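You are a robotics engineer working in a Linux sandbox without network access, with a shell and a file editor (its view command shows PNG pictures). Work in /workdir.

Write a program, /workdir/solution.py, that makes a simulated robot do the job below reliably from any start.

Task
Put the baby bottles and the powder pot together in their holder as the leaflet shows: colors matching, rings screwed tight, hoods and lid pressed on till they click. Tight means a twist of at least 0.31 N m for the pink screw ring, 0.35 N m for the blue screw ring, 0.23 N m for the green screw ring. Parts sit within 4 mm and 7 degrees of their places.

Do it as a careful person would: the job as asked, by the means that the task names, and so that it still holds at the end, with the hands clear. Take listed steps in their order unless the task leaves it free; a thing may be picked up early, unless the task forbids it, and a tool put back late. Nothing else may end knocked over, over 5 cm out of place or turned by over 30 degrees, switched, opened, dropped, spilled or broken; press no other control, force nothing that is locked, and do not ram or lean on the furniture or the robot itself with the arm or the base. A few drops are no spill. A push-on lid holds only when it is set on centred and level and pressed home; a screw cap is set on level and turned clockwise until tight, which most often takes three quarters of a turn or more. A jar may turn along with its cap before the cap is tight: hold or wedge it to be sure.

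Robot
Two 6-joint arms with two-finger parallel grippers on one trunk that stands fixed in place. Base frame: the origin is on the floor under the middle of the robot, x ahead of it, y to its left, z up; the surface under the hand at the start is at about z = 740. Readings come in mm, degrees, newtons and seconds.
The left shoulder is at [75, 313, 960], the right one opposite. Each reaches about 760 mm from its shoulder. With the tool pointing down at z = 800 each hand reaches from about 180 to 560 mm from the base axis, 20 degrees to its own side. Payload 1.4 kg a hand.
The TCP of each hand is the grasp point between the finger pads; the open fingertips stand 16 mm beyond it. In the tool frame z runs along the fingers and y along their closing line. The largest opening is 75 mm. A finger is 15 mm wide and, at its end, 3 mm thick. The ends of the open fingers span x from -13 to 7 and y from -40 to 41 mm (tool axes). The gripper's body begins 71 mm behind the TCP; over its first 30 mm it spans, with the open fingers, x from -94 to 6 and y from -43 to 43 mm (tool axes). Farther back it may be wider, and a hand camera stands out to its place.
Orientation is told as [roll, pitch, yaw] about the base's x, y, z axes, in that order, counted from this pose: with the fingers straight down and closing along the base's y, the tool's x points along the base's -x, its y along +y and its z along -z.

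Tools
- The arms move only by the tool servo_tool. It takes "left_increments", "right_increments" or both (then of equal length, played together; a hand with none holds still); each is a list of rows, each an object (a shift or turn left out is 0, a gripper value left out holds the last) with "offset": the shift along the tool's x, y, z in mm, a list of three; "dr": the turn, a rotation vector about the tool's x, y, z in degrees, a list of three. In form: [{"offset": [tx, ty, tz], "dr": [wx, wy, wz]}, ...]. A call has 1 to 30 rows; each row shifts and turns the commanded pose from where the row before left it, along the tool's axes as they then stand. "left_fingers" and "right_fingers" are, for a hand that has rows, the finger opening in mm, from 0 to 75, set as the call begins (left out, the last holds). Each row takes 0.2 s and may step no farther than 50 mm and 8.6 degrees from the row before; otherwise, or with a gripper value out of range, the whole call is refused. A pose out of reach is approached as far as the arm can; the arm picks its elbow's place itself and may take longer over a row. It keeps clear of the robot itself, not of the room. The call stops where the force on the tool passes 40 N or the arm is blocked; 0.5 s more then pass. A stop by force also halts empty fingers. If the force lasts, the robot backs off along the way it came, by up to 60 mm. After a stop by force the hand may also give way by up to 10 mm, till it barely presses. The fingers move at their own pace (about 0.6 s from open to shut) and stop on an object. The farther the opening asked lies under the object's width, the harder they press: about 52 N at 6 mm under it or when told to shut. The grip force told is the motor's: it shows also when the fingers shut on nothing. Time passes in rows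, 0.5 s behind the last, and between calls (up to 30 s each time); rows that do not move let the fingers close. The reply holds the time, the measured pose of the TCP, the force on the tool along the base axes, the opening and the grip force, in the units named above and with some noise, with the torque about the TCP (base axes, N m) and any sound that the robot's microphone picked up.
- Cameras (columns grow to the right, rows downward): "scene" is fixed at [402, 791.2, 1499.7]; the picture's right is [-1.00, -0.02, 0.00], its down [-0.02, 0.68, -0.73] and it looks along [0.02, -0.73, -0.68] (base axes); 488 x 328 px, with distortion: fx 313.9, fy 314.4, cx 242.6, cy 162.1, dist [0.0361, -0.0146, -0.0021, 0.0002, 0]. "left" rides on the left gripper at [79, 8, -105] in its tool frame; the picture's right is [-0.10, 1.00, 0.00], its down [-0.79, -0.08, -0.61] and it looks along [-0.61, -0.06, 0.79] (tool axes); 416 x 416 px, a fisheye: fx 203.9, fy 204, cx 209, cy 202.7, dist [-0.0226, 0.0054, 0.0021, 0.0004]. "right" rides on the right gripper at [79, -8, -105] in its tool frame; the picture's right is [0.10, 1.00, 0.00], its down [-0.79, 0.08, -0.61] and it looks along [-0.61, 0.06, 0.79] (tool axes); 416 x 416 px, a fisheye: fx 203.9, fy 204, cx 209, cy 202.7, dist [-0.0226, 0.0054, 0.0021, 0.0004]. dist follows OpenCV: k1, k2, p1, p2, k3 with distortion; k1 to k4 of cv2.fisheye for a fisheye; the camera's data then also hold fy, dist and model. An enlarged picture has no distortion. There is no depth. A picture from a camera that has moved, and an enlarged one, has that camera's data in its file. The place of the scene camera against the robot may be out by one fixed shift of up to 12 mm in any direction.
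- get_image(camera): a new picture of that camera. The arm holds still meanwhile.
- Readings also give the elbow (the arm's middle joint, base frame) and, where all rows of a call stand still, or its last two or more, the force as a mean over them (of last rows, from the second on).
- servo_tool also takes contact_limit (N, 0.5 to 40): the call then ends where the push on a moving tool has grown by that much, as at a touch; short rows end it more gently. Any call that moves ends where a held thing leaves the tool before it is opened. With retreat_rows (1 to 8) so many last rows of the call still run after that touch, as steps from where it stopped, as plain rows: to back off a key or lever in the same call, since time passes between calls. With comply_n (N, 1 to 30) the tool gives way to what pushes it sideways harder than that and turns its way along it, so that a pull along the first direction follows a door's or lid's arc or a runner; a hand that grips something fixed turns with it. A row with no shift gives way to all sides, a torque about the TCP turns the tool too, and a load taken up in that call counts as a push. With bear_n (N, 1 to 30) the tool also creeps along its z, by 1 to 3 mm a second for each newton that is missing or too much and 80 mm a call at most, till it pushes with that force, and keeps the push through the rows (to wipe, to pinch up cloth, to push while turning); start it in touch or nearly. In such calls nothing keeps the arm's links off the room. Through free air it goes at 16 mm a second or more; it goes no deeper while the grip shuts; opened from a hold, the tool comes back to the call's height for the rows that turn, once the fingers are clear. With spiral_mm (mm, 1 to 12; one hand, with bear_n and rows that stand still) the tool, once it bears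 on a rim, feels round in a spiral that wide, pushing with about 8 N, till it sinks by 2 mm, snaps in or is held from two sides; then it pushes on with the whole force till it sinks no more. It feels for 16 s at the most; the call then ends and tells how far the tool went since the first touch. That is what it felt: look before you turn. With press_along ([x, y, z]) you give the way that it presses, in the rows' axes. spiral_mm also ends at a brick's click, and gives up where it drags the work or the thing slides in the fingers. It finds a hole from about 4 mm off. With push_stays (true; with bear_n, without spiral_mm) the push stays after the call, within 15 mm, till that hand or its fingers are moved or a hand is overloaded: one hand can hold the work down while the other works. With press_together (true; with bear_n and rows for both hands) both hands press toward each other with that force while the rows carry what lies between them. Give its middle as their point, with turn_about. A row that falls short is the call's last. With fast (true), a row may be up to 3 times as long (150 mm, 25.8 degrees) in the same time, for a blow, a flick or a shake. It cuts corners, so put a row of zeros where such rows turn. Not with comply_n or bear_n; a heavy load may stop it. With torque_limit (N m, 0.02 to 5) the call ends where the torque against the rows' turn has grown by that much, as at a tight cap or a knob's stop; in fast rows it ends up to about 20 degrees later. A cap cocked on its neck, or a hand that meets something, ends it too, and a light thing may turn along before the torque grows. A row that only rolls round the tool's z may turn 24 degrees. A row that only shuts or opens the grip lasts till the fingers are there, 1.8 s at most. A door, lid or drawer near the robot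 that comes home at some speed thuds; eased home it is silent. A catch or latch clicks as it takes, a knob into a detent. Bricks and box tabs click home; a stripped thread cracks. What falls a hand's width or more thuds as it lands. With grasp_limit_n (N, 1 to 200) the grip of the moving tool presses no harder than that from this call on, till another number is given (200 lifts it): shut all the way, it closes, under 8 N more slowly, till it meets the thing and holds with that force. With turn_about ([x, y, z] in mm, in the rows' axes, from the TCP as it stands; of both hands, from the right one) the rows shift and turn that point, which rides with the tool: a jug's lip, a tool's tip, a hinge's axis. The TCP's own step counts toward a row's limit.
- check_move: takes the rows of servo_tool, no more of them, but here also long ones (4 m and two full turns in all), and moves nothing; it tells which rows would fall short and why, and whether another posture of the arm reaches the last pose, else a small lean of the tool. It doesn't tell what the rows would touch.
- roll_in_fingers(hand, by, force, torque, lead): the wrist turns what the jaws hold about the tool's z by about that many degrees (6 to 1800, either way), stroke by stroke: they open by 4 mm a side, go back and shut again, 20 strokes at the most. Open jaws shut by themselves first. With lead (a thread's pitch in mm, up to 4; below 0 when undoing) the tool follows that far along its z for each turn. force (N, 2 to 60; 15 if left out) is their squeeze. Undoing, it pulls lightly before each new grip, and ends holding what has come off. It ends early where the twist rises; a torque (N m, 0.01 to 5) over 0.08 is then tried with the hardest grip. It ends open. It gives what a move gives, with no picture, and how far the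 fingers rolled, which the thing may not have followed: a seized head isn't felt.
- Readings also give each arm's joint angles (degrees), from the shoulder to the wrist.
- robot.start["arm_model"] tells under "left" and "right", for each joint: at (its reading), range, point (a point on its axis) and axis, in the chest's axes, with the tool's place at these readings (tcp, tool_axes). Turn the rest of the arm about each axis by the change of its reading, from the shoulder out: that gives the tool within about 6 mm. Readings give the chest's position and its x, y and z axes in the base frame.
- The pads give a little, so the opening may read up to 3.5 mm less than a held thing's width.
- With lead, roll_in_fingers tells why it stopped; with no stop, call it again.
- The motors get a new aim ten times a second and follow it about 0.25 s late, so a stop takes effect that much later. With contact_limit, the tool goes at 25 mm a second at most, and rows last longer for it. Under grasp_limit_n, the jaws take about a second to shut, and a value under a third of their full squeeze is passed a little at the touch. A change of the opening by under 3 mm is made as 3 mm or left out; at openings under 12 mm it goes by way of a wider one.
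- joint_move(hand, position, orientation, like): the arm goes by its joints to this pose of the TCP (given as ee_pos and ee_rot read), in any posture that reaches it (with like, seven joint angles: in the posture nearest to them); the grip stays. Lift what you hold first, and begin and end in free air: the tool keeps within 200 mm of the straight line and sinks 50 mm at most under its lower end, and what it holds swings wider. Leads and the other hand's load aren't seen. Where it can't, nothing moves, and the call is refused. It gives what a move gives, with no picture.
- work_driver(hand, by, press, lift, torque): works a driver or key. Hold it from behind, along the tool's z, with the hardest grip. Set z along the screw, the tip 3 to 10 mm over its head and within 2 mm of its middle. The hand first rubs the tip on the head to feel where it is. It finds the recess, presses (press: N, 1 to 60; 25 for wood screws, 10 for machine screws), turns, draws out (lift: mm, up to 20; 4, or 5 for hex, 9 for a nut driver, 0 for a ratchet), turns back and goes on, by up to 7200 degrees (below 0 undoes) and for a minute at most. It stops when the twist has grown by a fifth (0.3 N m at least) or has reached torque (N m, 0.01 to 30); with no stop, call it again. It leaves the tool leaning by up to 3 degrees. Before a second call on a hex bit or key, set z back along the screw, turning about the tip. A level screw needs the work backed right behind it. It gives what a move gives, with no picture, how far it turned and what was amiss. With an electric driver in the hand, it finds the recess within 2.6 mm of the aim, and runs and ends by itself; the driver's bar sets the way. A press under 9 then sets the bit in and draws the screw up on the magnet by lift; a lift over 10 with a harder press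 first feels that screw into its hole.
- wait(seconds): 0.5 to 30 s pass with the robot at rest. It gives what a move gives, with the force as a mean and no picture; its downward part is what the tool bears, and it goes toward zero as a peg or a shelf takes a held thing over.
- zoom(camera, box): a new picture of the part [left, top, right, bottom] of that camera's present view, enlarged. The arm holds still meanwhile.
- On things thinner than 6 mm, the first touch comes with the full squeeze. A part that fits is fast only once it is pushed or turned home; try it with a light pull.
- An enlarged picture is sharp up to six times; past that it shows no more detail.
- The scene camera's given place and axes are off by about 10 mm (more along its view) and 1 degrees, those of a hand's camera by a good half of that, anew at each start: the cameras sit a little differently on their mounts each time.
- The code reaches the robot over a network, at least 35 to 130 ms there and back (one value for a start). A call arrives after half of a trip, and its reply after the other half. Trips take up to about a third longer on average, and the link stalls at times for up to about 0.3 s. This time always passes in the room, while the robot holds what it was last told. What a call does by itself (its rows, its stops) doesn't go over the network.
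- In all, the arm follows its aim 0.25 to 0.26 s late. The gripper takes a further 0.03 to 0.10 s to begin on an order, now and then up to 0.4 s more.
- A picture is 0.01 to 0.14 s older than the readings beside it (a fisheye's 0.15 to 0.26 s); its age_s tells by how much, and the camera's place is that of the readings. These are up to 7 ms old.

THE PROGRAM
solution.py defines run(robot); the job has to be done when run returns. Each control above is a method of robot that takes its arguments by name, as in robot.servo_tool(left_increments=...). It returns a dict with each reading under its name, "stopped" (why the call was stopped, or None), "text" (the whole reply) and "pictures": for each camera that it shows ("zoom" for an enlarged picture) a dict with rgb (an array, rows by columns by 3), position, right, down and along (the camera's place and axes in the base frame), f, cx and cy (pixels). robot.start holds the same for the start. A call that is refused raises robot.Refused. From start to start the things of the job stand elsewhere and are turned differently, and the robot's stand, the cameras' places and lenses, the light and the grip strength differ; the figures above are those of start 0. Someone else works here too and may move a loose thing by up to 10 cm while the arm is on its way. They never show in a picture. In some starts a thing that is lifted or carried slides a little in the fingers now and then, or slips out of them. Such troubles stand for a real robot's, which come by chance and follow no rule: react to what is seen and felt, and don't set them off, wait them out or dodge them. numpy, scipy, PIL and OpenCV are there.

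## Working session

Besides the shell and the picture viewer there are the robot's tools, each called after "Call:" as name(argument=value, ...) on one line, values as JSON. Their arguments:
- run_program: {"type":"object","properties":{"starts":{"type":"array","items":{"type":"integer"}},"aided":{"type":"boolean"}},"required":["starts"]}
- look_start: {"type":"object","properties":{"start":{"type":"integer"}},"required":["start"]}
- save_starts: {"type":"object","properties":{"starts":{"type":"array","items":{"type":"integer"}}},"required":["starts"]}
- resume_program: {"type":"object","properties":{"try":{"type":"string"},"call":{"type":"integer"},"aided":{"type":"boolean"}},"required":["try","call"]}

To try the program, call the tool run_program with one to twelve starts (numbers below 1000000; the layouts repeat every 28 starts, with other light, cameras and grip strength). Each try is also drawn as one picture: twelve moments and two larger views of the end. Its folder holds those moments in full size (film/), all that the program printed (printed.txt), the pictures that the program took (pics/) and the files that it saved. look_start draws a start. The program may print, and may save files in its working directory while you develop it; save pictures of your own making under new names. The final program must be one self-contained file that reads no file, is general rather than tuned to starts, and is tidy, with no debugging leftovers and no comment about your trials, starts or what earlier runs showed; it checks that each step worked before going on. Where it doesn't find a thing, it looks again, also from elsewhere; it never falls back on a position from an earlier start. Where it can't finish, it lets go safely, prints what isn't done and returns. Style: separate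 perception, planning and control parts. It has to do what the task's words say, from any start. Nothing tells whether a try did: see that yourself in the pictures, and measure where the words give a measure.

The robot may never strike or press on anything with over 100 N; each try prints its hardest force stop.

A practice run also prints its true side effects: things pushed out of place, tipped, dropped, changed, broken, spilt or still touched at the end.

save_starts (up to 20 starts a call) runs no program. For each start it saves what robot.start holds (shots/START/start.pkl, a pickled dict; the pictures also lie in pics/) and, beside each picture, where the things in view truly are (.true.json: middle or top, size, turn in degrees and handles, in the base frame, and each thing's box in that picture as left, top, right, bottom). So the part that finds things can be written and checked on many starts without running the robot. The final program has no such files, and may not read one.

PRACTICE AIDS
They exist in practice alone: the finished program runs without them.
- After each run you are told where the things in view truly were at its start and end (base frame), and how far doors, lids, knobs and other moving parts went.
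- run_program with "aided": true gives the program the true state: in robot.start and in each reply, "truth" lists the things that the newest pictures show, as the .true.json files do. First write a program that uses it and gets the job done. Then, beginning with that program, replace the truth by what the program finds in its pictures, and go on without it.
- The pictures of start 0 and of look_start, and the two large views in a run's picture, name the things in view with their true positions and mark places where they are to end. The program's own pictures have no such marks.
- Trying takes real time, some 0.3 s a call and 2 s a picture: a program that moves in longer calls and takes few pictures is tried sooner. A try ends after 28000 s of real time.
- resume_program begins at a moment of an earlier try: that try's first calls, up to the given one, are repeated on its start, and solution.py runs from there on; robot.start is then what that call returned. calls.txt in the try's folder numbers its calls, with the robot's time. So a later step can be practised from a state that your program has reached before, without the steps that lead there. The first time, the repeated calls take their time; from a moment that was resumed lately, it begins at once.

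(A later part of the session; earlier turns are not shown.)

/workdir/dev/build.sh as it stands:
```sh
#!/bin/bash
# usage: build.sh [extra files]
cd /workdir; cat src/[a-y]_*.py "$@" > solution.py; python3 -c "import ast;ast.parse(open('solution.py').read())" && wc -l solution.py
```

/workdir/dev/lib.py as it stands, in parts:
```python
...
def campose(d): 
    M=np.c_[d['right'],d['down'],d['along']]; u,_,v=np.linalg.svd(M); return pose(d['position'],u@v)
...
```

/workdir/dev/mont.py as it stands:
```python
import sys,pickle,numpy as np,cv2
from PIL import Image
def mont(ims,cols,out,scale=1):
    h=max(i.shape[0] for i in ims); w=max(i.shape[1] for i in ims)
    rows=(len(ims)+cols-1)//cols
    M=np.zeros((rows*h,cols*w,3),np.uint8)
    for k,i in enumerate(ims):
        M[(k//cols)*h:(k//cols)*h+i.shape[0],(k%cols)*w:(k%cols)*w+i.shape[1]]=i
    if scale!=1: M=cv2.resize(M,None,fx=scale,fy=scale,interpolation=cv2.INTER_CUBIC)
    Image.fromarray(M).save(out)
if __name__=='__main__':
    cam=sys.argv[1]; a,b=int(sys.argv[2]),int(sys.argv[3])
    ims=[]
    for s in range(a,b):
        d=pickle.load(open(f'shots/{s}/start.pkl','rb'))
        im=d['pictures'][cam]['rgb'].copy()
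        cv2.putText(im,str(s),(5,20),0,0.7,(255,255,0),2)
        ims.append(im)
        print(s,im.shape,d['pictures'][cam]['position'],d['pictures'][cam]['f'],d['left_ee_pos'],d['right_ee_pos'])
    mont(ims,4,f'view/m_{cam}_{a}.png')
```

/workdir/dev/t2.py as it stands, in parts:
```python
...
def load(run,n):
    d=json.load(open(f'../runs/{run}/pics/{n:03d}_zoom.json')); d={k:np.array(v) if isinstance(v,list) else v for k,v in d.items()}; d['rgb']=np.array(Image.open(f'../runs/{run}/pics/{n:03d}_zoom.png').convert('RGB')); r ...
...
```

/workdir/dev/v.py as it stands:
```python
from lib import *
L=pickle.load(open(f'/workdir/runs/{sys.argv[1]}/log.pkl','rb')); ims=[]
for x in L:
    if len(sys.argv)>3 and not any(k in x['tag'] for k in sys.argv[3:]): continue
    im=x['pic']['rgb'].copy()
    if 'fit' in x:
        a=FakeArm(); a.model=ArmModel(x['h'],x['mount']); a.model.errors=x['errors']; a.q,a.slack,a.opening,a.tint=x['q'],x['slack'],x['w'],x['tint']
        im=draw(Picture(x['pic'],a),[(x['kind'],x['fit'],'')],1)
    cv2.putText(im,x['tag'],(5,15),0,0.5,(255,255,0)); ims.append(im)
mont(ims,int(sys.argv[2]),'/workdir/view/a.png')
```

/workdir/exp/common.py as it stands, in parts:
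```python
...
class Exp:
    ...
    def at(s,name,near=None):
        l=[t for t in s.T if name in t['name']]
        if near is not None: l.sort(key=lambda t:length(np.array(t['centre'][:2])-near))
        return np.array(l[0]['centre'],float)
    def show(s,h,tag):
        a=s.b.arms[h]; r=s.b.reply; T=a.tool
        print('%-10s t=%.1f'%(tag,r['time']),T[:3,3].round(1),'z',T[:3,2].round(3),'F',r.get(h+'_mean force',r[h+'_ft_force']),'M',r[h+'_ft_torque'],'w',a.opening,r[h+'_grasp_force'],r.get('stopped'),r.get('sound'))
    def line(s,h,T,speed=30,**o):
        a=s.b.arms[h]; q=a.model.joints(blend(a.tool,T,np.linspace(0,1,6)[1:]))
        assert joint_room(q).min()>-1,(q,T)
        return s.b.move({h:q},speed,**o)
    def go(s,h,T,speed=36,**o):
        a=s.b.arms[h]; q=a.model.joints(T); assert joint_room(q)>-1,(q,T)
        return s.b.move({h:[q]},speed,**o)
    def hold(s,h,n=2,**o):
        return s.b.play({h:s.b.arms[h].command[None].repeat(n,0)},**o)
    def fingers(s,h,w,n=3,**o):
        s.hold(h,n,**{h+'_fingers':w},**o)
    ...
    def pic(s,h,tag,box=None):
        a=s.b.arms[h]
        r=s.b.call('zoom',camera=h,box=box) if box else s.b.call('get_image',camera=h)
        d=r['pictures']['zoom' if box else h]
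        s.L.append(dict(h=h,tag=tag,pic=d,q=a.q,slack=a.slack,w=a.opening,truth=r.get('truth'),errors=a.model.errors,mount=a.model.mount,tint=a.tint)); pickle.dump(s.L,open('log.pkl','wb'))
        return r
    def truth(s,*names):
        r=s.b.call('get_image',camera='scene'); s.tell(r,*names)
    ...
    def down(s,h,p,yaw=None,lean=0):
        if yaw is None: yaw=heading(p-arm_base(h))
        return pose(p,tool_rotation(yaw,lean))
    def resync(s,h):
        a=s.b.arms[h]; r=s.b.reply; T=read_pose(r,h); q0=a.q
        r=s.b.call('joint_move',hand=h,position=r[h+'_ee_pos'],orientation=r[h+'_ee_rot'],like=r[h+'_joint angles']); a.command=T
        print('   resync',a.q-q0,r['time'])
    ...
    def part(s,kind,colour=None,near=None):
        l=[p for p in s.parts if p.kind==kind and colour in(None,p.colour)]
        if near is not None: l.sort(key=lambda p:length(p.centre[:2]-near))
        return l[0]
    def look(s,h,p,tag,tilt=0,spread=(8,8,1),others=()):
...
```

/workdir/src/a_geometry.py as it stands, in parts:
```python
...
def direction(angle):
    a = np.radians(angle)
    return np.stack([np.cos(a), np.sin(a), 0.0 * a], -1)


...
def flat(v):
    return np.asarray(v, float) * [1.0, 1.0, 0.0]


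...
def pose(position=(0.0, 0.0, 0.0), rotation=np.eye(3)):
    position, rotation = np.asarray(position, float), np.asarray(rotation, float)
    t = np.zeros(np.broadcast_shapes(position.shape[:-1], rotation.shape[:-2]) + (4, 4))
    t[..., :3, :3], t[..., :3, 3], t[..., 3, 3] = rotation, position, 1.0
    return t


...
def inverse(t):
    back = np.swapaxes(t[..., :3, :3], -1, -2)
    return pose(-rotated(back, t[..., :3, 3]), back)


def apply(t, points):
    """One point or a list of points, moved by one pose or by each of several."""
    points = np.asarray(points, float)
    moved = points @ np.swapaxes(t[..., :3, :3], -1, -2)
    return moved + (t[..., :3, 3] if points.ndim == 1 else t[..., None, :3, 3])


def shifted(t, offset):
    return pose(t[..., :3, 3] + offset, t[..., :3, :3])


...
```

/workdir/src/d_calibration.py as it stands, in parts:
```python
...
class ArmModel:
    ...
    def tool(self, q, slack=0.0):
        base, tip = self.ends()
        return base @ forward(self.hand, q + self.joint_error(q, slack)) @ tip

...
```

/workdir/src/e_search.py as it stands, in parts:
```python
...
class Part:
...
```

```bash
cd /workdir && cut -c1-150 $(ls -d runs/* | tail -1)/printed.txt | head -14
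```

```text
gauge [-3.84 -2.39  0.  ]
   resync [-0.28 -0.33 -0.17  0.53 -0.07 -0.2 ] 208.9
grip       t=216.4 [ 391.4 -164.8  867.3] z [-0.   -0.01 -1.  ] F [0.46, 0.2, -0.03] M [-0.01, 0.0, -0.01] w 51.5 59.2 None None
press      t=218.2 [ 391.7 -164.7  865.4] z [ 0. -0. -1.] F [1.58, 1.01, 7.69] M [0.07, 0.17, -0.02] w 51.5 58.5 None None
wedge      t=219.7 [ 390.3 -177.6  866.3] z [ 0.02  0.12 -0.99] F [0.5, 1.1, 11.9] M [-0.11, 0.2, 0.03] w 51.5 59.2 None None
      ring [390.0, -175.0, 862.0] -99.0 7 bottle -81.0 7 rel 18.0 holder [392.0, -203.0, 757.0] -89.0
turn       t=221.1 [ 389.2 -178.4  866.5] z [ 0.02  0.13 -0.99] F [-1.8, -0.1, 10.8] M [-0.07, 0.13, 0.11] w 51.5 58.6 None None
      ring [390.0, -176.0, 862.0] -113.0 8 bottle -95.0 8 rel 18.0 holder [392.0, -203.0, 757.0] -89.0
turn       t=222.7 [ 389.6 -178.1  866.7] z [ 0.02  0.13 -0.99] F [-0.6, -1.6, 12.1] M [-0.11, 0.12, 0.09] w 51.5 59.7 None None
      ring [390.0, -177.0, 862.0] -130.0 8 bottle -112.0 8 rel 18.0 holder [392.0, -203.0, 757.0] -89.0
turn       t=224.2 [ 388.9 -176.9  866.5] z [ 0.02  0.13 -0.99] F [-3.0, -1.8, 12.1] M [-0.27, 0.01, 0.09] w 51.5 59.2 None None
      ring [390.0, -176.0, 862.0] -145.0 8 bottle -128.0 8 rel 17.0 holder [392.0, -203.0, 757.0] -89.0
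turn       t=225.6 [ 389.6 -176.6  866.6] z [ 0.02  0.14 -0.99] F [-0.9, -1.7, 12.4] M [-0.2, 0.07, 0.11] w 51.5 58.9 None None
      ring [390.0, -177.0, 862.0] -161.0 8 bottle -144.0 8 rel 17.0 holder [392.0, -203.0, 757.0] -89.0
```

```bash
cd /workdir && python3 - <<'E'
import pickle
for s in (0,3,20):
    d=pickle.load(open(f'/workdir/shots/{s}/start.pkl','rb')); print([k for k in d]); print(d.get('text','')[:300])
E
tail -2 runs/017_start20/calls.txt
cat > exp/p3.py <<'E'
def run(robot):
    e=Exp(robot,20); h='right'; a=e.b.arms[h]
    e.resync(h); e.line(h,shifted(a.tool,70*Z))
    ring=Part('ring','blue',pose([404,-163,849.3])); ring.pose=e.look(h,ring,'ring on',2,(5,5,3)); e.truth('blue screw')
    W=ring.pose[:3,3].copy()
    r=e.part('hood','blue'); r.pose=pose(flat(e.at('blue bottle hood'))+740*Z)
    T=e.down(h,r.pose[:3,3]+37*Z); e.go(h,shifted(T,180*Z),right_fingers=72); e.line(h,shifted(T,60*Z)); r.pose=e.look(h,r,'hood')
    T=e.down(h,flat(r.pose[:3,3])+779*Z); e.line(h,T,15); e.show(h,'at hood')
    e.fingers(h,0,6,grasp_limit_n=50); e.show(h,'shut'); G=inverse(a.tool)@r.pose
    e.line(h,shifted(T,180*Z)); r.pose=a.tool@G; r.pose=e.look(h,r,'hood held',4,(2,2,2)); G=inverse(a.tool)@r.pose; print(G); e.truth('blue bottle hood')
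    P=e.down(h,W+(13.3+G[2,3])*Z); e.go(h,shifted(P,55*Z)); e.line(h,shifted(P,20*Z),10); e.pic(h,'hood near',[110,60,310,260])
    e.line(h,shifted(P,9*Z),5); e.show(h,'hood down'); print(apply(a.tool@G,[0,0,0])); e.truth('blue screw','blue bottle hood')
    for f in (5,10,15,20,25,30):
        r=e.hold(h,8,bear_n=f); e.show(h,'bear%d'%f); print([k for k in e.b.reply if not k.startswith(('left_','right_','chest'))]); e.truth('blue screw','blue bottle hood')
        if 'sound' in e.b.reply['text']: print(e.b.reply['text'][-200:])
    e.pic(h,'hood down',[110,60,310,260])
    e.resync(h); e.fingers(h,70); e.line(h,shifted(a.tool,55*Z)); e.pic(h,'hood on',[110,60,310,260]); e.truth('blue screw','blue bottle hood')
E
dev/build.sh exp/common.py exp/p3.py
```

```text
['stopped', 'text', 'time', 'left_ee_pos', 'left_ee_rot', 'left_ft_force', 'left_ft_torque', 'left_gripper_width', 'left_grasp_force', 'left_joint angles', 'left_elbow', 'right_ee_pos', 'right_ee_rot', 'right_ft_force', 'right_ft_torque', 'right_gripper_width', 'right_grasp_force', 'right_joint angles', 'right_elbow', 'chest position', 'chest axes', 'pictures', 'arm_model']
time: 0.0
left_ee_pos: [238.4, 491.2, 1004.4]
left_ee_rot: [0.9, 0.1, 0.2]
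left_ft_force: [-0.1, 0.1, -0.1]
left_ft_torque: [0.01, 0.03, 0.01]
left_gripper_width: 75.0
left_grasp_force: 0.0
left_joint angles: [-40.3, 4.4, 0.0, 94.5, 80.6, 90.7, -40.1]
left_elbow: [91.0, 325.9, 1222.9]
right_ee_pos: 
['stopped', 'text', 'time', 'left_ee_pos', 'left_ee_rot', 'left_ft_force', 'left_ft_torque', 'left_gripper_width', 'left_grasp_force', 'left_joint angles', 'left_elbow', 'right_ee_pos', 'right_ee_rot', 'right_ft_force', 'right_ft_torque', 'right_gripper_width', 'right_grasp_force', 'right_joint angles', 'right_elbow', 'chest position', 'chest axes', 'pictures', 'arm_model']
time: 0.0
left_ee_pos: [332.7, 215.7, 960.1]
left_ee_rot: [-0.5, -1.1, -0.2]
left_ft_force: [0.3, -0.5, -0.9]
left_ft_torque: [-0.03, -0.01, -0.03]
left_gripper_width: 75.0
left_grasp_force: 0.0
left_joint angles: [14.8, 11.2, 0.0, 96.5, 71.1, 89.8, 14.6]
left_elbow: [129.0, 282.1, 1218.9]
right_ee_
['stopped', 'text', 'time', 'left_ee_pos', 'left_ee_rot', 'left_ft_force', 'left_ft_torque', 'left_gripper_width', 'left_grasp_force', 'left_joint angles', 'left_elbow', 'right_ee_pos', 'right_ee_rot', 'right_ft_force', 'right_ft_torque', 'right_gripper_width', 'right_grasp_force', 'right_joint angles', 'right_elbow', 'chest position', 'chest axes', 'pictures', 'arm_model']
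time: 0.0
left_ee_pos: [271.9, 43.1, 961.1]
left_ee_rot: [-0.1, -0.9, -0.3]
left_ft_force: [0.1, 0.2, -1.2]
left_ft_torque: [-0.03, 0.01, 0.03]
left_gripper_width: 74.9
left_grasp_force: 0.1
left_joint angles: [45.4, 19.4, 0.0, 86.0, 74.0, 90.6, 45.1]
left_elbow: [136.0, 223.0, 1208.8]
right_ee_pos:
209 247.6 s joint_move
210 250.2 s servo_tool
1145 solution.py
```

Call:
resume_program(try="017_start20", call=210, aided=true)

```text
start 20: the program ran to its end; ended at 289 s after 37 calls; force stops 0; side effects: none; picture: runs/018_start20/film.png
truly, at the start (base frame, mm): bottle holder middle [393.0, -203.0, 757.0], turned -89.0 degrees; pink baby bottle middle [376.0, 174.0, 796.0], turned -142.0 degrees; vent tube middle [565.0, -282.0, 752.0], turned -114.0 degrees; rubber teat middle [244.0, -109.0, 758.0], turned 109.0 degrees; blue baby bottle middle [345.0, 16.0, 796.0], turned -98.0 degrees; vent tube middle [441.0, -524.0, 756.0], turned -123.0 degrees; rubber teat middle [389.0, -434.0, 758.0], turned 12.0 degrees; green baby bottle middle [290.0, 112.0, 796.0], turned -101.0 degrees; vent tube middle [564.0, -497.0, 752.0], turned -172.0 degrees; rubber teat middle [321.0, -574.0, 758.0], turned -122.0 degrees; milk powder pot middle [515.0, -174.0, 770.0], turned 19.0 degrees; pink screw ring middle [595.0, -593.0, 751.0], turned 151.0 degrees; pink bottle hood middle [523.0, 172.0, 762.0], turned -131.0 degrees; blue screw ring middle [308.0, -444.0, 751.0], turned 37.0 degrees; blue bottle hood middle [266.0, 12.0, 762.0], turned -115.0 degrees; green screw ring middle [272.0, -333.0, 751.0], turned 86.0 degrees
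truly, at the end (base frame, mm): bottle holder middle [401.0, -204.0, 757.0], turned -94.0 degrees; pink baby bottle middle [376.0, 174.0, 796.0], turned -142.0 degrees; rubber teat middle [244.0, -109.0, 758.0], turned 109.0 degrees; blue baby bottle middle [404.0, -164.0, 804.0], turned 174.0 degrees; vent tube middle [442.0, -522.0, 756.0], turned -122.0 degrees; rubber teat middle [403.0, -164.0, 883.0], turned 13.0 degrees; green baby bottle middle [322.0, 116.0, 796.0], turned -100.0 degrees; vent tube middle [564.0, -497.0, 752.0], turned -172.0 degrees; rubber teat middle [321.0, -574.0, 758.0], turned -122.0 degrees; milk powder pot middle [515.0, -174.0, 770.0], turned 19.0 degrees; pink screw ring middle [595.0, -593.0, 751.0], turned 151.0 degrees; pink bottle hood middle [523.0, 172.0, 762.0], turned -131.0 degrees; blue screw ring middle [404.0, -164.0, 860.0], turned 144.0 degrees; blue bottle hood middle [252.0, 5.0, 762.0], turned -110.0 degrees; green screw ring middle [272.0, -333.0, 751.0], turned 86.0 degrees; green bottle hood middle [497.0, -40.0, 762.0], turned 10.0 degrees
, 0.6, 0.7] M [-0.03, 0.04, -0.01] w 0.0 29.5 None None
[ 373.84 -180.14  876.23]
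     * blue screw ring [404.0, -163.0, 860.0] yaw 142.0 tilt 0
     * blue bottle hood [252.0, 5.0, 762.0] yaw -110.0 tilt 0
bear5      t=274.1 [ 403.8 -161.8  915.8] z [ 0. -0. -1.] F [1.9, 0.98, 1.57] M [-0.01, -0.01, -0.02] w 0.0 29.5 None None
['stopped', 'text', 'time', "right joints allow a turn about the tool's z of", 'truth', 'pictures']
     * blue screw ring [404.0, -163.0, 860.0] yaw 143.0 tilt 0
     * blue bottle hood [252.0, 5.0, 762.0] yaw -110.0 tilt 0
bear10     t=276.3 [ 403.3 -161.9  912.1] z [ 0.01  0.   -1.  ] F [2.61, 1.09, 8.03] M [-0.07, 0.0, -0.02] w 0.0 29.9 None None
['stopped', 'text', 'time', "right joints allow a turn about the tool's z of", 'truth', 'pictures']
     * blue screw ring [404.0, -163.0, 860.0] yaw 143.0 tilt 0
     * blue bottle hood [252.0, 5.0, 762.0] yaw -110.0 tilt 0
bear15     t=278.6 [ 403.  -162.   911.1] z [ 0.02  0.01 -1.  ] F [1.77, 0.89, 11.97] M [-0.02, 0.03, -0.01] w 0.0 29.7 None None
['stopped', 'text', 'time', "right joints allow a turn about the tool's z of", 'truth', 'pictures']
     * blue screw ring [404.0, -163.0, 859.0] yaw 143.0 tilt 0
     * blue bottle hood [252.0, 5.0, 762.0] yaw -110.0 tilt 0
bear20     t=280.8 [ 403.3 -162.   909.8] z [ 0.03  0.01 -1.  ] F [1.17, 0.5, 17.23] M [-0.03, 0.09, 0.02] w 0.0 29.4 None None
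['stopped', 'text', 'time', "right joints allow a turn about the tool's z of", 'truth', 'pictures']
     * blue screw ring [404.0, -163.0, 859.0] yaw 143.0 tilt 0
     * blue bottle hood [252.0, 5.0, 762.0] yaw -110.0 tilt 0
bear25     t=283.0 [ 403.8 -161.8  908.9] z [ 0.04  0.02 -1.  ] F [0.62, 0.49, 22.61] M [-0.04, 0.1, 0.0] w 0.0 29.5 None None
['stopped', 'text', 'time', "right joints allow a turn about the tool's z of", 'truth', 'pictures']
     * blue screw ring [404.0, -163.0, 859.0] yaw 143.0 tilt 0
     * blue bottle hood [252.0, 5.0, 762.0] yaw -110.0 tilt 0
bear30     t=285.2 [ 402.7 -162.1  906.5] z [ 0.05  0.02 -1.  ] F [-0.28, -0.35, 26.82] M [-0.1, 0.1, 0.0] w 0.0 29.4 None None
['stopped', 'text', 'time', "right joints allow a turn about the tool's z of", 'truth', 'pictures']
     * blue screw ring [404.0, -163.0, 859.0] yaw 143.0 tilt 0
     * blue bottle hood [252.0, 5.0, 762.0] yaw -110.0 tilt 0
   resync [-0.05 -0.54 -0.6   0.99  0.12 -0.02] 286.1
     * blue screw ring [404.0, -164.0, 860.0] yaw 144.0 tilt 0
     * blue bottle hood [252.0, 5.0, 762.0] yaw -110.0 tilt 0
```

```bash
cd /workdir && cut -c1-150 $(ls -d runs/* | tail -1)/printed.txt | head -34
```

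```text
gauge [-3.84 -2.39  0.  ]
   resync [-0.06 -0.05  0.01 -0.06 -0.12 -0.08] 252.1
   look ring on q 0.82 [ 403.  -162.5  869.3] [-0.01 -0.    1.  ] moved [-1.   0.5  5. ]
     * blue screw ring [404.0, -163.0, 860.0] yaw 142.0 tilt 0
   look hood q 0.40 [266.5  14.3 771.8] [-0. -0.  1.] moved [0.5 2.3 1.8]
at hood    t=260.2 [272.9  29.1 800.3] z [ 0.02  0.07 -1.  ] F [-1.4, -2.7, 10.2] M [0.84, -0.14, 0.08] w 71.4 0.0 None None
shut       t=263.8 [274.2  37.1 797.5] z [ 0.03  0.1  -0.99] F [-1.7, -0.72, 9.12] M [0.59, -0.46, 0.06] w 0.0 29.4 None None
   look hood held q 0.06 [252.6 -12.8 930.3] [0.04 0.12 0.99] moved [-3.5 -2.3 -3.4]
[[-0.53 -0.84 -0.11 33.11]
 [-0.85  0.53  0.03 -5.52]
 [ 0.03  0.12 -0.99 56.35]
 [ 0.    0.    0.    1.  ]]
     * blue bottle hood [252.0, 5.0, 762.0] yaw -110.0 tilt 0
hood down  t=271.9 [ 402.8 -162.4  932.3] z [-0.01 -0.   -1.  ] F [1.2, 0.6, 0.7] M [-0.03, 0.04, -0.01] w 0.0 29.5 None None
[ 373.84 -180.14  876.23]
     * blue screw ring [404.0, -163.0, 860.0] yaw 142.0 tilt 0
     * blue bottle hood [252.0, 5.0, 762.0] yaw -110.0 tilt 0
bear5      t=274.1 [ 403.8 -161.8  915.8] z [ 0. -0. -1.] F [1.9, 0.98, 1.57] M [-0.01, -0.01, -0.02] w 0.0 29.5 None None
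['stopped', 'text', 'time', "right joints allow a turn about the tool's z of", 'truth', 'pictures']
     * blue screw ring [404.0, -163.0, 860.0] yaw 143.0 tilt 0
     * blue bottle hood [252.0, 5.0, 762.0] yaw -110.0 tilt 0
bear10     t=276.3 [ 403.3 -161.9  912.1] z [ 0.01  0.   -1.  ] F [2.61, 1.09, 8.03] M [-0.07, 0.0, -0.02] w 0.0 29.9 None None
['stopped', 'text', 'time', "right joints allow a turn about the tool's z of", 'truth', 'pictures']
     * blue screw ring [404.0, -163.0, 860.0] yaw 143.0 tilt 0
     * blue bottle hood [252.0, 5.0, 762.0] yaw -110.0 tilt 0
bear15     t=278.6 [ 403.  -162.   911.1] z [ 0.02  0.01 -1.  ] F [1.77, 0.89, 11.97] M [-0.02, 0.03, -0.01] w 0.0 29.7 None None
['stopped', 'text', 'time', "right joints allow a turn about the tool's z of", 'truth', 'pictures']
     * blue screw ring [404.0, -163.0, 859.0] yaw 143.0 tilt 0
     * blue bottle hood [252.0, 5.0, 762.0] yaw -110.0 tilt 0
bear20     t=280.8 [ 403.3 -162.   909.8] z [ 0.03  0.01 -1.  ] F [1.17, 0.5, 17.23] M [-0.03, 0.09, 0.02] w 0.0 29.4 None None
['stopped', 'text', 'time', "right joints allow a turn about the tool's z of", 'truth', 'pictures']
     * blue screw ring [404.0, -163.0, 859.0] yaw 143.0 tilt 0
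     * blue bottle hood [252.0, 5.0, 762.0] yaw -110.0 tilt 0
bear25     t=283.0 [ 403.8 -161.8  908.9] z [ 0.04  0.02 -1.  ] F [0.62, 0.49, 22.61] M [-0.04, 0.1, 0.0] w 0.0 29.5 None None
```

```bash
cd /workdir && python3 - <<'E'
s=open('exp/p3.py').read()
s=s.replace("T=e.down(h,r.pose[:3,3]+37*Z);","T=e.down(h,r.pose[:3,3]+37*Z,-15);").replace("T=e.down(h,flat(r.pose[:3,3])+779*Z);","T=e.down(h,flat(r.pose[:3,3])+779*Z,-15);")
s=s.replace(" print([k for k in e.b.reply if not k.startswith(('left_','right_','chest'))]); e.truth('blue screw','blue bottle hood')"," e.truth('blue bottle hood')").replace("        if 'sound' in e.b.reply['text']: print(e.b.reply['text'][-200:])\n","")
s+='''
    # pot and lid
    H=np.array([401,-204,748.]); W=H+direction(-94)*120
    p=e.part('pot'); p.pose=pose(flat(e.at('powder pot'))+740*Z)
    T=e.down(h,p.pose[:3,3]+53*Z,0); e.go(h,shifted(T,150*Z),right_fingers=72); e.line(h,shifted(T,60*Z)); p.pose=e.look(h,p,'pot')
    T=e.down(h,flat(p.pose[:3,3])+793*Z,0); e.line(h,T,15); e.show(h,'at pot')
    e.fingers(h,0,6,grasp_limit_n=30); e.show(h,'shut'); G=inverse(a.tool)@p.pose
    e.line(h,shifted(T,150*Z)); p.pose=a.tool@G; p.pose=e.look(h,p,'pot held',4,(2,2,2)); G=inverse(a.tool)@p.pose; print(G[:3,3])
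    P=e.down(h,W+53*Z,-20); e.go(h,shifted(P,140*Z)); e.line(h,shifted(P,40*Z)); e.pic(h,'pot over',[110,60,310,260]); e.line(h,shifted(P,1*Z),6); e.hold(h,4,bear_n=5); e.show(h,'pot down')
    e.resync(h); e.fingers(h,68); e.line(h,shifted(a.tool,55*Z)); p.pose=pose(W); p.pose=e.look(h,p,'pot in'); e.truth('pot')
    W=flat(p.pose[:3,3])+748*Z
    l=e.part('lid'); l.pose=pose(flat(l.pose[:3,3])+740*Z); print(l.pose[:3,3])
    T=e.down(h,l.pose[:3,3]+19*Z,None,12); e.line(h,shifted(a.tool,90*Z)); e.go(h,shifted(T,190*Z),right_fingers=72); e.line(h,shifted(T,60*Z)); l.pose=e.look(h,l,'lid')
    T=e.down(h,flat(l.pose[:3,3])+759*Z,None,12); e.line(h,T,15); e.show(h,'at lid')
    e.fingers(h,0,6,grasp_limit_n=50); e.show(h,'shut'); G=inverse(a.tool)@l.pose
    e.line(h,shifted(T,190*Z)); l.pose=a.tool@G; l.pose=e.look(h,l,'lid held',4,(2,2,2)); G=inverse(a.tool)@l.pose; print(G[:3,3])
    P=e.down(h,W+(52+19)*Z,-20,12); P[:2,3]-=(apply(P,G[:3,3])-W)[:2]; e.go(h,shifted(P,130*Z)); e.line(h,shifted(P,25*Z)); e.pic(h,'lid over',[110,60,310,260]); e.line(h,shifted(P,9*Z),6); e.show(h,'lid near'); print(apply(a.tool,G[:3,3]))
    for f in (5,10,15,20,25,30):
        r=e.hold(h,8,bear_n=f,press_along=(a.tool[:3,:3].T@-Z).tolist()); e.show(h,'bear%d'%f); e.truth('lid')
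    e.resync(h); e.fingers(h,68); e.line(h,shifted(a.tool,55*Z)); l.pose=pose(W+52*Z); e.look(h,l,'lid on',2,(3,3,3)); e.truth('lid','pot')
'''
open('exp/p3.py','w').write(s)
E
dev/build.sh exp/common.py exp/p3.py
```

```text
1164 solution.py
```

Call:
resume_program(try="017_start20", call=210, aided=true)

```text
start 20: the program crashed; ended at 288 s after 37 calls; force stops 0; side effects: none; picture: runs/019_start20/film.png
truly, at the start (base frame, mm): bottle holder middle [393.0, -203.0, 757.0], turned -89.0 degrees; pink baby bottle middle [376.0, 174.0, 796.0], turned -142.0 degrees; vent tube middle [565.0, -282.0, 752.0], turned -114.0 degrees; rubber teat middle [244.0, -109.0, 758.0], turned 109.0 degrees; blue baby bottle middle [345.0, 16.0, 796.0], turned -98.0 degrees; vent tube middle [441.0, -524.0, 756.0], turned -123.0 degrees; rubber teat middle [389.0, -434.0, 758.0], turned 12.0 degrees; green baby bottle middle [290.0, 112.0, 796.0], turned -101.0 degrees; vent tube middle [564.0, -497.0, 752.0], turned -172.0 degrees; rubber teat middle [321.0, -574.0, 758.0], turned -122.0 degrees; milk powder pot middle [515.0, -174.0, 770.0], turned 19.0 degrees; pink screw ring middle [595.0, -593.0, 751.0], turned 151.0 degrees; pink bottle hood middle [523.0, 172.0, 762.0], turned -131.0 degrees; blue screw ring middle [308.0, -444.0, 751.0], turned 37.0 degrees; blue bottle hood middle [266.0, 12.0, 762.0], turned -115.0 degrees; green screw ring middle [272.0, -333.0, 751.0], turned 86.0 degrees
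truly, at the end (base frame, mm): bottle holder middle [401.0, -204.0, 757.0], turned -94.0 degrees; pink baby bottle middle [376.0, 174.0, 796.0], turned -142.0 degrees; rubber teat middle [244.0, -109.0, 758.0], turned 109.0 degrees; blue baby bottle middle [404.0, -163.0, 804.0], turned 173.0 degrees; vent tube middle [442.0, -522.0, 756.0], turned -122.0 degrees; green baby bottle middle [290.0, 112.0, 796.0], turned -101.0 degrees; vent tube middle [564.0, -497.0, 752.0], turned -172.0 degrees; rubber teat middle [321.0, -574.0, 758.0], turned -122.0 degrees; milk powder pot middle [515.0, -174.0, 770.0], turned 19.0 degrees; pink screw ring middle [595.0, -593.0, 751.0], turned 151.0 degrees; pink bottle hood middle [523.0, 172.0, 762.0], turned -131.0 degrees; blue screw ring middle [404.0, -163.0, 860.0], turned 142.0 degrees; blue bottle hood middle [404.0, -163.0, 885.0], turned -81.0 degrees; green screw ring middle [272.0, -333.0, 751.0], turned 86.0 degrees; green bottle hood middle [497.0, -40.0, 762.0], turned 10.0 degrees; pot lid middle [471.0, 82.0, 746.0], turned -25.0 degrees
0 tilt 2
hood down  t=271.1 [ 402.4 -161.1  912.2] z [-0. -0. -1.] F [0.9, 1.2, 0.3] M [0.0, 0.01, -0.01] w 50.2 59.5 None None
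[ 406.09 -161.58  875.61]
     * blue screw ring [404.0, -163.0, 860.0] yaw 142.0 tilt 0
     * blue bottle hood [401.0, -161.0, 900.0] yaw -81.0 tilt 2
bear5      t=273.3 [ 404.1 -161.2  899.2] z [ 0.01 -0.   -1.  ] F [1.44, 0.56, 1.69] M [0.02, 0.06, 0.0] w 50.2 59.0 None None
     * blue bottle hood [403.0, -162.0, 887.0] yaw -81.0 tilt 2
bear10     t=275.6 [ 404.1 -161.1  897.5] z [ 0.02  0.   -1.  ] F [2.16, 1.14, 8.33] M [0.08, 0.14, -0.02] w 50.2 59.1 None None
     * blue bottle hood [403.0, -162.0, 885.0] yaw -81.0 tilt 2
bear15     t=277.8 [ 402.7 -160.9  896.6] z [ 0.02  0.01 -1.  ] F [2.13, 0.68, 12.89] M [0.09, 0.26, 0.01] w 50.2 58.9 None None
     * blue bottle hood [401.0, -161.0, 885.0] yaw -81.0 tilt 2
bear20     t=280.0 [ 401.7 -161.2  896.1] z [ 0.02  0.01 -1.  ] F [1.89, 0.64, 17.58] M [0.03, 0.32, 0.01] w 50.2 58.9 None None
     * blue bottle hood [400.0, -162.0, 885.0] yaw -81.0 tilt 2
bear25     t=282.2 [ 401.2 -161.5  895.5] z [ 0.03  0.01 -1.  ] F [1.69, 0.69, 22.59] M [0.05, 0.43, -0.02] w 50.2 59.1 None None
     * blue bottle hood [400.0, -162.0, 886.0] yaw -81.0 tilt 2
bear30     t=284.4 [ 401.8 -161.8  892.9] z [ 0.03  0.01 -1.  ] F [0.93, 0.11, 27.06] M [0.12, 0.44, 0.0] w 49.9 59.2 None None
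     * blue bottle hood [402.0, -162.0, 885.0] yaw -81.0 tilt 1
   resync [-0.05 -0.35 -0.53  0.55 -0.18 -0.02] 285.3
     * blue screw ring [404.0, -163.0, 860.0] yaw 142.0 tilt 0
     * blue bottle hood [404.0, -163.0, 885.0] yaw -81.0 tilt 0
Traceback (most recent call last):
  File "solution.py", line 1149, in run
    T=e.down(h,p.pose[:3,3]+53*Z,0); e.go(h,shifted(T,150*Z),right_fingers=72); e.line(h,shifted(T,60*Z)); p.pose=e.look(h,p,'pot')
                                     ~~~~^^^^^^^^^^^^^^^^^^^^^^^^^^^^^^^^^^^^^
  File "solution.py", line 1064, in go
    a=s.b.arms[h]; q=a.model.joints(T); assert joint_room(q)>-1,(q,T)
                                               ^^^^^^^^^^^^^^^^
AssertionError: (array([nan, nan, nan, nan, nan, nan]), array([[  -1.,    0.,    0.,  515.],
       [   0.,    1.,    0., -174.],
       [   0.,    0.,   -1.,  943.],
       [   0.,    0.,    0.,    1.]]))
```

```bash
cd /workdir && cut -c1-170 $(ls -d runs/* | tail -1)/printed.txt | head -44
```

```text
gauge [-3.84 -2.39  0.  ]
   resync [-0.06 -0.05  0.01 -0.06 -0.12 -0.08] 252.1
   look ring on q 0.77 [ 402.7 -162.1  868.4] [-0. -0.  1.] moved [-1.3  0.9  4.1]
     * blue screw ring [404.0, -163.0, 860.0] yaw 142.0 tilt 0
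   look hood q 0.37 [269.8  15.1 770.1] [0. 0. 1.] moved [3.8 3.1 0.1]
at hood    t=259.8 [268.8  15.7 779.6] z [-0. -0. -1.] F [-1.1, -1.0, 1.1] M [-0.02, 0.01, -0.01] w 71.7 0.0 None None
shut       t=262.3 [268.5  14.4 777. ] z [-0. -0. -1.] F [-0.5, -0.04, 0.62] M [0.01, -0.03, -0.01] w 44.5 44.1 None None
   look hood held q 0.29 [269.9  13.3 949.6] [-0.03  0.05  1.  ] moved [ 0.3 -1.9  0.2]
[[-0.97  0.25  0.05 -3.38]
 [ 0.25  0.97  0.03 -1.8 ]
 [-0.04  0.04 -1.   36.62]
 [ 0.    0.    0.    1.  ]]
     * blue bottle hood [268.0, 14.0, 943.0] yaw -118.0 tilt 2
hood down  t=271.1 [ 402.4 -161.1  912.2] z [-0. -0. -1.] F [0.9, 1.2, 0.3] M [0.0, 0.01, -0.01] w 50.2 59.5 None None
[ 406.09 -161.58  875.61]
     * blue screw ring [404.0, -163.0, 860.0] yaw 142.0 tilt 0
     * blue bottle hood [401.0, -161.0, 900.0] yaw -81.0 tilt 2
bear5      t=273.3 [ 404.1 -161.2  899.2] z [ 0.01 -0.   -1.  ] F [1.44, 0.56, 1.69] M [0.02, 0.06, 0.0] w 50.2 59.0 None None
     * blue bottle hood [403.0, -162.0, 887.0] yaw -81.0 tilt 2
bear10     t=275.6 [ 404.1 -161.1  897.5] z [ 0.02  0.   -1.  ] F [2.16, 1.14, 8.33] M [0.08, 0.14, -0.02] w 50.2 59.1 None None
     * blue bottle hood [403.0, -162.0, 885.0] yaw -81.0 tilt 2
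bear15     t=277.8 [ 402.7 -160.9  896.6] z [ 0.02  0.01 -1.  ] F [2.13, 0.68, 12.89] M [0.09, 0.26, 0.01] w 50.2 58.9 None None
     * blue bottle hood [401.0, -161.0, 885.0] yaw -81.0 tilt 2
bear20     t=280.0 [ 401.7 -161.2  896.1] z [ 0.02  0.01 -1.  ] F [1.89, 0.64, 17.58] M [0.03, 0.32, 0.01] w 50.2 58.9 None None
     * blue bottle hood [400.0, -162.0, 885.0] yaw -81.0 tilt 2
bear25     t=282.2 [ 401.2 -161.5  895.5] z [ 0.03  0.01 -1.  ] F [1.69, 0.69, 22.59] M [0.05, 0.43, -0.02] w 50.2 59.1 None None
     * blue bottle hood [400.0, -162.0, 886.0] yaw -81.0 tilt 2
bear30     t=284.4 [ 401.8 -161.8  892.9] z [ 0.03  0.01 -1.  ] F [0.93, 0.11, 27.06] M [0.12, 0.44, 0.0] w 49.9 59.2 None None
     * blue bottle hood [402.0, -162.0, 885.0] yaw -81.0 tilt 1
   resync [-0.05 -0.35 -0.53  0.55 -0.18 -0.02] 285.3
     * blue screw ring [404.0, -163.0, 860.0] yaw 142.0 tilt 0
     * blue bottle hood [404.0, -163.0, 885.0] yaw -81.0 tilt 0
Traceback (most recent call last):
  File "solution.py", line 1149, in run
    T=e.down(h,p.pose[:3,3]+53*Z,0); e.go(h,shifted(T,150*Z),right_fingers=72); e.line(h,shifted(T,60*Z)); p.pose=e.look(h,p,'pot')
                                     ~~~~^^^^^^^^^^^^^^^^^^^^^^^^^^^^^^^^^^^^^
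  File "solution.py", line 1064, in go
    a=s.b.arms[h]; q=a.model.joints(T); assert joint_room(q)>-1,(q,T)
                                               ^^^^^^^^^^^^^^^^
AssertionError: (array([nan, nan, nan, nan, nan, nan]), array([[  -1.,    0.,    0.,  515.],
```

```bash
cd /workdir/dev && python3 v.py 019_start20 3; cd ..; python3 - <<'E'
s=open('exp/common.py').read()
s=s.replace("r.get('stopped'),r.get('sound'))","(r.get('stopped') or '')[:60],{k:v for k,v in r.items() if not k.startswith(('left_','right_','chest','right joints','left joints')) and k not in('stopped','text','time','truth','pictures')})")
open('exp/common.py','w').write(s)
s=open('exp/p3.py').read()
s=s.replace("e.go(h,shifted(T,150*Z),right_fingers=72)","e.go(h,shifted(T,120*Z),right_fingers=72)").replace("+53*Z,0)","+53*Z,0,15)").replace("+793*Z,0)","+793*Z,0,15)").replace("W+53*Z,-20)","W+53*Z,-20,15)")
open('exp/p3.py','w').write(s)
E
dev/build.sh exp/common.py exp/p3.py; grep -n -i -E "click|sound" runs/019_start20/*.txt | head
```

```text
1164 solution.py
```

View /workdir/view/a.png

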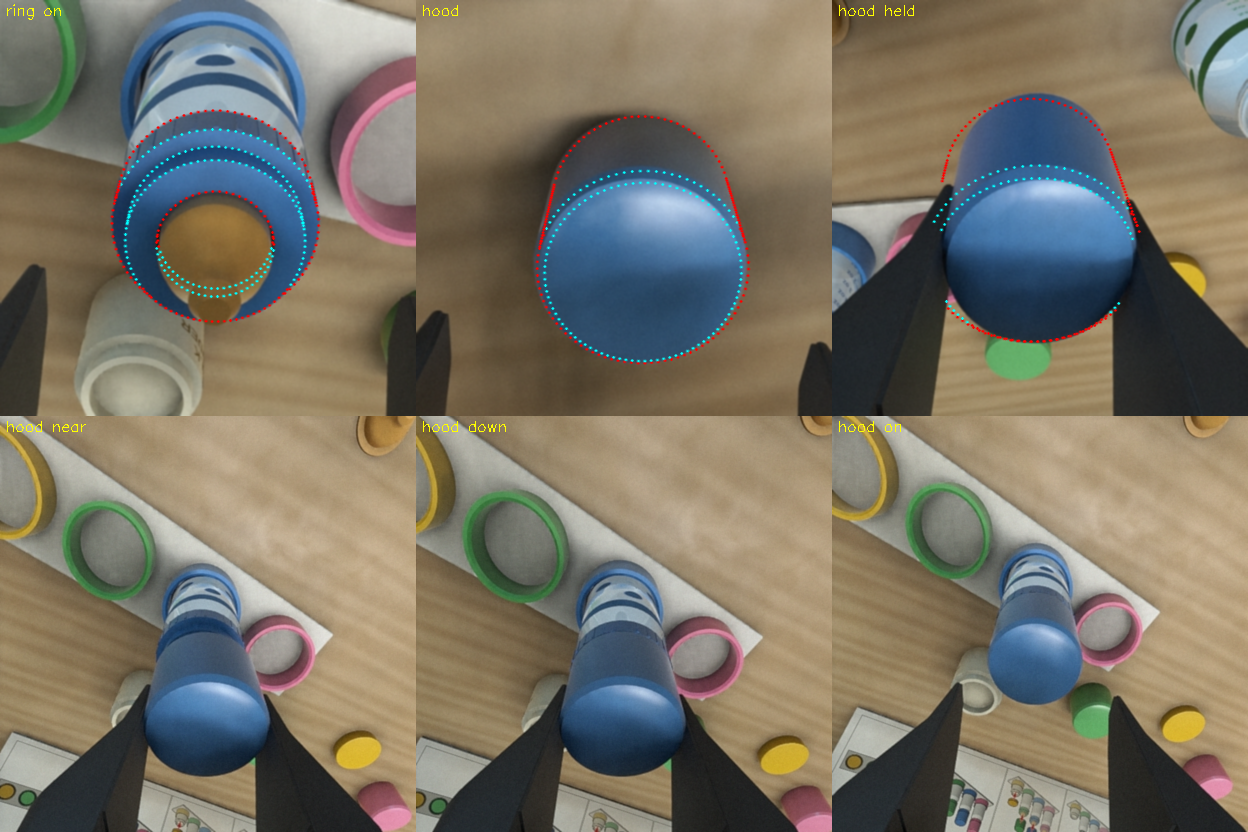

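Call:
resume_program(try="017_start20", call=210, aided=true)

```text
start 20: the program crashed; ended at 298 s after 43 calls; force stops 0; side effects: bb hood1 is still touched; picture: runs/020_start20/film.png
truly, at the start (base frame, mm): bottle holder middle [393.0, -203.0, 757.0], turned -89.0 degrees; pink baby bottle middle [376.0, 174.0, 796.0], turned -142.0 degrees; vent tube middle [565.0, -282.0, 752.0], turned -114.0 degrees; rubber teat middle [244.0, -109.0, 758.0], turned 109.0 degrees; blue baby bottle middle [345.0, 16.0, 796.0], turned -98.0 degrees; vent tube middle [441.0, -524.0, 756.0], turned -123.0 degrees; rubber teat middle [389.0, -434.0, 758.0], turned 12.0 degrees; green baby bottle middle [290.0, 112.0, 796.0], turned -101.0 degrees; vent tube middle [564.0, -497.0, 752.0], turned -172.0 degrees; rubber teat middle [321.0, -574.0, 758.0], turned -122.0 degrees; milk powder pot middle [515.0, -174.0, 770.0], turned 19.0 degrees; pink screw ring middle [595.0, -593.0, 751.0], turned 151.0 degrees; pink bottle hood middle [523.0, 172.0, 762.0], turned -131.0 degrees; blue screw ring middle [308.0, -444.0, 751.0], turned 37.0 degrees; blue bottle hood middle [266.0, 12.0, 762.0], turned -115.0 degrees; green screw ring middle [272.0, -333.0, 751.0], turned 86.0 degrees
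truly, at the end (base frame, mm): bottle holder middle [401.0, -204.0, 757.0], turned -94.0 degrees; pink baby bottle middle [376.0, 174.0, 796.0], turned -142.0 degrees; rubber teat middle [244.0, -109.0, 758.0], turned 109.0 degrees; vent tube middle [442.0, -522.0, 756.0], turned -122.0 degrees; rubber teat middle [399.0, -164.0, 883.0], turned 12.0 degrees; green baby bottle middle [290.0, 112.0, 796.0], turned -101.0 degrees; vent tube middle [564.0, -497.0, 752.0], turned -172.0 degrees; rubber teat middle [321.0, -574.0, 758.0], turned -122.0 degrees; milk powder pot middle [515.0, -174.0, 770.0], turned 19.0 degrees; pink screw ring middle [595.0, -593.0, 751.0], turned 151.0 degrees; pink bottle hood middle [523.0, 172.0, 762.0], turned -131.0 degrees; blue screw ring middle [400.0, -164.0, 861.0], turned 142.0 degrees; blue bottle hood middle [399.0, -164.0, 886.0], turned -80.0 degrees; green screw ring middle [272.0, -333.0, 751.0], turned 86.0 degrees; green bottle hood middle [497.0, -40.0, 762.0], turned 10.0 degrees; pot lid middle [471.0, 82.0, 746.0], turned -25.0 degrees
{}
     * blue bottle hood [403.0, -162.0, 886.0] yaw -80.0 tilt 1
bear15     t=278.0 [ 402.4 -162.5  898.2] z [ 0.01  0.   -1.  ] F [2.23, 0.88, 13.41] M [-0.01, 0.22, -0.03] w 49.9 59.3  {'heard': 'snap'}
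     * blue bottle hood [403.0, -163.0, 885.0] yaw -80.0 tilt 1
bear20     t=280.2 [ 402.  -162.7  897.6] z [ 0.01  0.   -1.  ] F [2.29, 0.98, 18.06] M [-0.02, 0.34, -0.01] w 49.9 59.3  {}
     * blue bottle hood [402.0, -163.0, 885.0] yaw -80.0 tilt 1
bear25     t=282.4 [ 401.5 -163.1  897.2] z [ 0.02  0.01 -1.  ] F [1.82, 0.92, 22.61] M [-0.03, 0.4, 0.01] w 49.9 59.1  {}
     * blue bottle hood [401.0, -163.0, 885.0] yaw -80.0 tilt 1
bear30     t=284.6 [ 401.9 -163.   894.7] z [ 0.03  0.01 -1.  ] F [0.89, 0.0, 26.66] M [-0.05, 0.34, -0.02] w 49.9 59.3  {}
     * blue bottle hood [403.0, -163.0, 885.0] yaw -80.0 tilt 0
   resync [ 0.07 -0.4  -0.48  0.64  0.01 -0.01] 285.6
     * blue screw ring [403.0, -163.0, 860.0] yaw 142.0 tilt 0
     * blue bottle hood [403.0, -163.0, 885.0] yaw -80.0 tilt 0
   look pot q 0.61 [ 516.2 -173.7  794.2] [-0. -0.  1.] moved [1.2 0.3 4.2]
at pot     t=293.8 [ 505.7 -171.5  824.5] z [ 0.23  0.01 -0.97] F [3.3, -1.2, 18.1] M [0.0, 2.0, 0.01] w 70.1 0.1  {}
shut       t=298.1 [ 503.5 -171.5  823.4] z [ 0.22  0.02 -0.98] F [1.9, -0.28, 16.69] M [0.01, 1.95, 0.04] w 0.0 32.0  {}
Traceback (most recent call last):
  File "solution.py", line 1152, in run
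    e.line(h,shifted(T,150*Z)); p.pose=a.tool@G; p.pose=e.look(h,p,'pot held',4,(2,2,2)); G=inverse(a.tool)@p.pose; print(G[:3,3])
    ~~~~~~^^^^^^^^^^^^^^^^^^^^
  File "solution.py", line 1062, in line
    return s.b.move({h:q},speed,**o)
           ~~~~~~~~^^^^^^^^^^^^^^^^^
  File "solution.py", line 1003, in move
    stopped = self.play(commands, ways, **options)
  File "solution.py", line 990, in play
    stopped = self.call("servo_tool", ways, **options)["stopped"]
              ~~~~~~~~~^^^^^^^^^^^^^^^^^^^^^^^^^^^^^^^
  File "solution.py", line 974, in call
    reply = getattr(self.robot, control)(**arguments)
Refused: row 1 steps farther than a row can; nothing moved
```

```bash
cd /workdir && cut -c1-190 $(ls -d runs/* | tail -1)/printed.txt | head -50 | tail -38
```

```text
     * blue bottle hood [269.0, 13.0, 941.0] yaw -116.0 tilt 1
hood down  t=271.3 [ 402.8 -161.8  913.6] z [ 0.  0. -1.] F [-0.6, 0.0, 0.5] M [-0.01, 0.04, -0.01] w 49.9 59.0  {}
[ 405.21 -160.07  876.8 ]
     * blue screw ring [404.0, -163.0, 860.0] yaw 142.0 tilt 0
     * blue bottle hood [403.0, -161.0, 899.0] yaw -79.0 tilt 0
bear5      t=273.6 [ 403.5 -162.   901. ] z [ 0.01 -0.   -1.  ] F [0.93, 0.49, 1.89] M [0.0, 0.02, -0.03] w 49.9 59.0  {}
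     * blue bottle hood [404.0, -162.0, 886.0] yaw -79.0 tilt 1
bear10     t=275.8 [ 403.4 -162.1  899.7] z [ 0.01  0.   -1.  ] F [1.25, 0.69, 8.81] M [-0.01, 0.06, -0.03] w 49.9 59.4  {}
     * blue bottle hood [403.0, -162.0, 886.0] yaw -80.0 tilt 1
bear15     t=278.0 [ 402.4 -162.5  898.2] z [ 0.01  0.   -1.  ] F [2.23, 0.88, 13.41] M [-0.01, 0.22, -0.03] w 49.9 59.3  {'heard': 'snap'}
     * blue bottle hood [403.0, -163.0, 885.0] yaw -80.0 tilt 1
bear20     t=280.2 [ 402.  -162.7  897.6] z [ 0.01  0.   -1.  ] F [2.29, 0.98, 18.06] M [-0.02, 0.34, -0.01] w 49.9 59.3  {}
     * blue bottle hood [402.0, -163.0, 885.0] yaw -80.0 tilt 1
bear25     t=282.4 [ 401.5 -163.1  897.2] z [ 0.02  0.01 -1.  ] F [1.82, 0.92, 22.61] M [-0.03, 0.4, 0.01] w 49.9 59.1  {}
     * blue bottle hood [401.0, -163.0, 885.0] yaw -80.0 tilt 1
bear30     t=284.6 [ 401.9 -163.   894.7] z [ 0.03  0.01 -1.  ] F [0.89, 0.0, 26.66] M [-0.05, 0.34, -0.02] w 49.9 59.3  {}
     * blue bottle hood [403.0, -163.0, 885.0] yaw -80.0 tilt 0
   resync [ 0.07 -0.4  -0.48  0.64  0.01 -0.01] 285.6
     * blue screw ring [403.0, -163.0, 860.0] yaw 142.0 tilt 0
     * blue bottle hood [403.0, -163.0, 885.0] yaw -80.0 tilt 0
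   look pot q 0.61 [ 516.2 -173.7  794.2] [-0. -0.  1.] moved [1.2 0.3 4.2]
at pot     t=293.8 [ 505.7 -171.5  824.5] z [ 0.23  0.01 -0.97] F [3.3, -1.2, 18.1] M [0.0, 2.0, 0.01] w 70.1 0.1  {}
shut       t=298.1 [ 503.5 -171.5  823.4] z [ 0.22  0.02 -0.98] F [1.9, -0.28, 16.69] M [0.01, 1.95, 0.04] w 0.0 32.0  {}
Traceback (most recent call last):
  File "solution.py", line 1152, in run
    e.line(h,shifted(T,150*Z)); p.pose=a.tool@G; p.pose=e.look(h,p,'pot held',4,(2,2,2)); G=inverse(a.tool)@p.pose; print(G[:3,3])
    ~~~~~~^^^^^^^^^^^^^^^^^^^^
  File "solution.py", line 1062, in line
    return s.b.move({h:q},speed,**o)
           ~~~~~~~~^^^^^^^^^^^^^^^^^
  File "solution.py", line 1003, in move
    stopped = self.play(commands, ways, **options)
  File "solution.py", line 990, in play
    stopped = self.call("servo_tool", ways, **options)["stopped"]
```

```bash
cd /workdir/dev && cat > top.py <<'E'
from lib import *
ims=[]
for s in range(int(sys.argv[1]),int(sys.argv[2])):
    d=pickle.load(open(f'/workdir/shots/{s}/start.pkl','rb'))['pictures']['scene']
    xs=np.arange(950,50,-2.4); ys=np.arange(900,-900,-2.4)
    P=np.stack(np.broadcast_arrays(xs[:,None],ys[None],745.),-1)
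    v=apply(inverse(campose(d)),P.reshape(-1,3))
    K=np.array([[d['f'],0,d['cx']],[0,d['fy'],d['cy']],[0,0,1]])
    px=cv2.projectPoints(v,np.zeros(3),np.zeros(3),K,np.array(d['dist']))[0].reshape(len(xs),len(ys),2).astype(np.float32)
    im=cv2.remap(d['rgb'],px[...,0],px[...,1],cv2.INTER_CUBIC)
    for y in(300,-300): cv2.circle(im,(int((900-y)/2.4),int((950-60)/2.4)),int(460/2.4),(255,255,255),1)
    cv2.putText(im,str(s),(5,25),0,0.9,(255,255,0),2); ims.append(im[:,90:-60])
mont(ims,3,'/workdir/view/a.png')
E
python3 top.py 0 15
```

```text
(no output)
```

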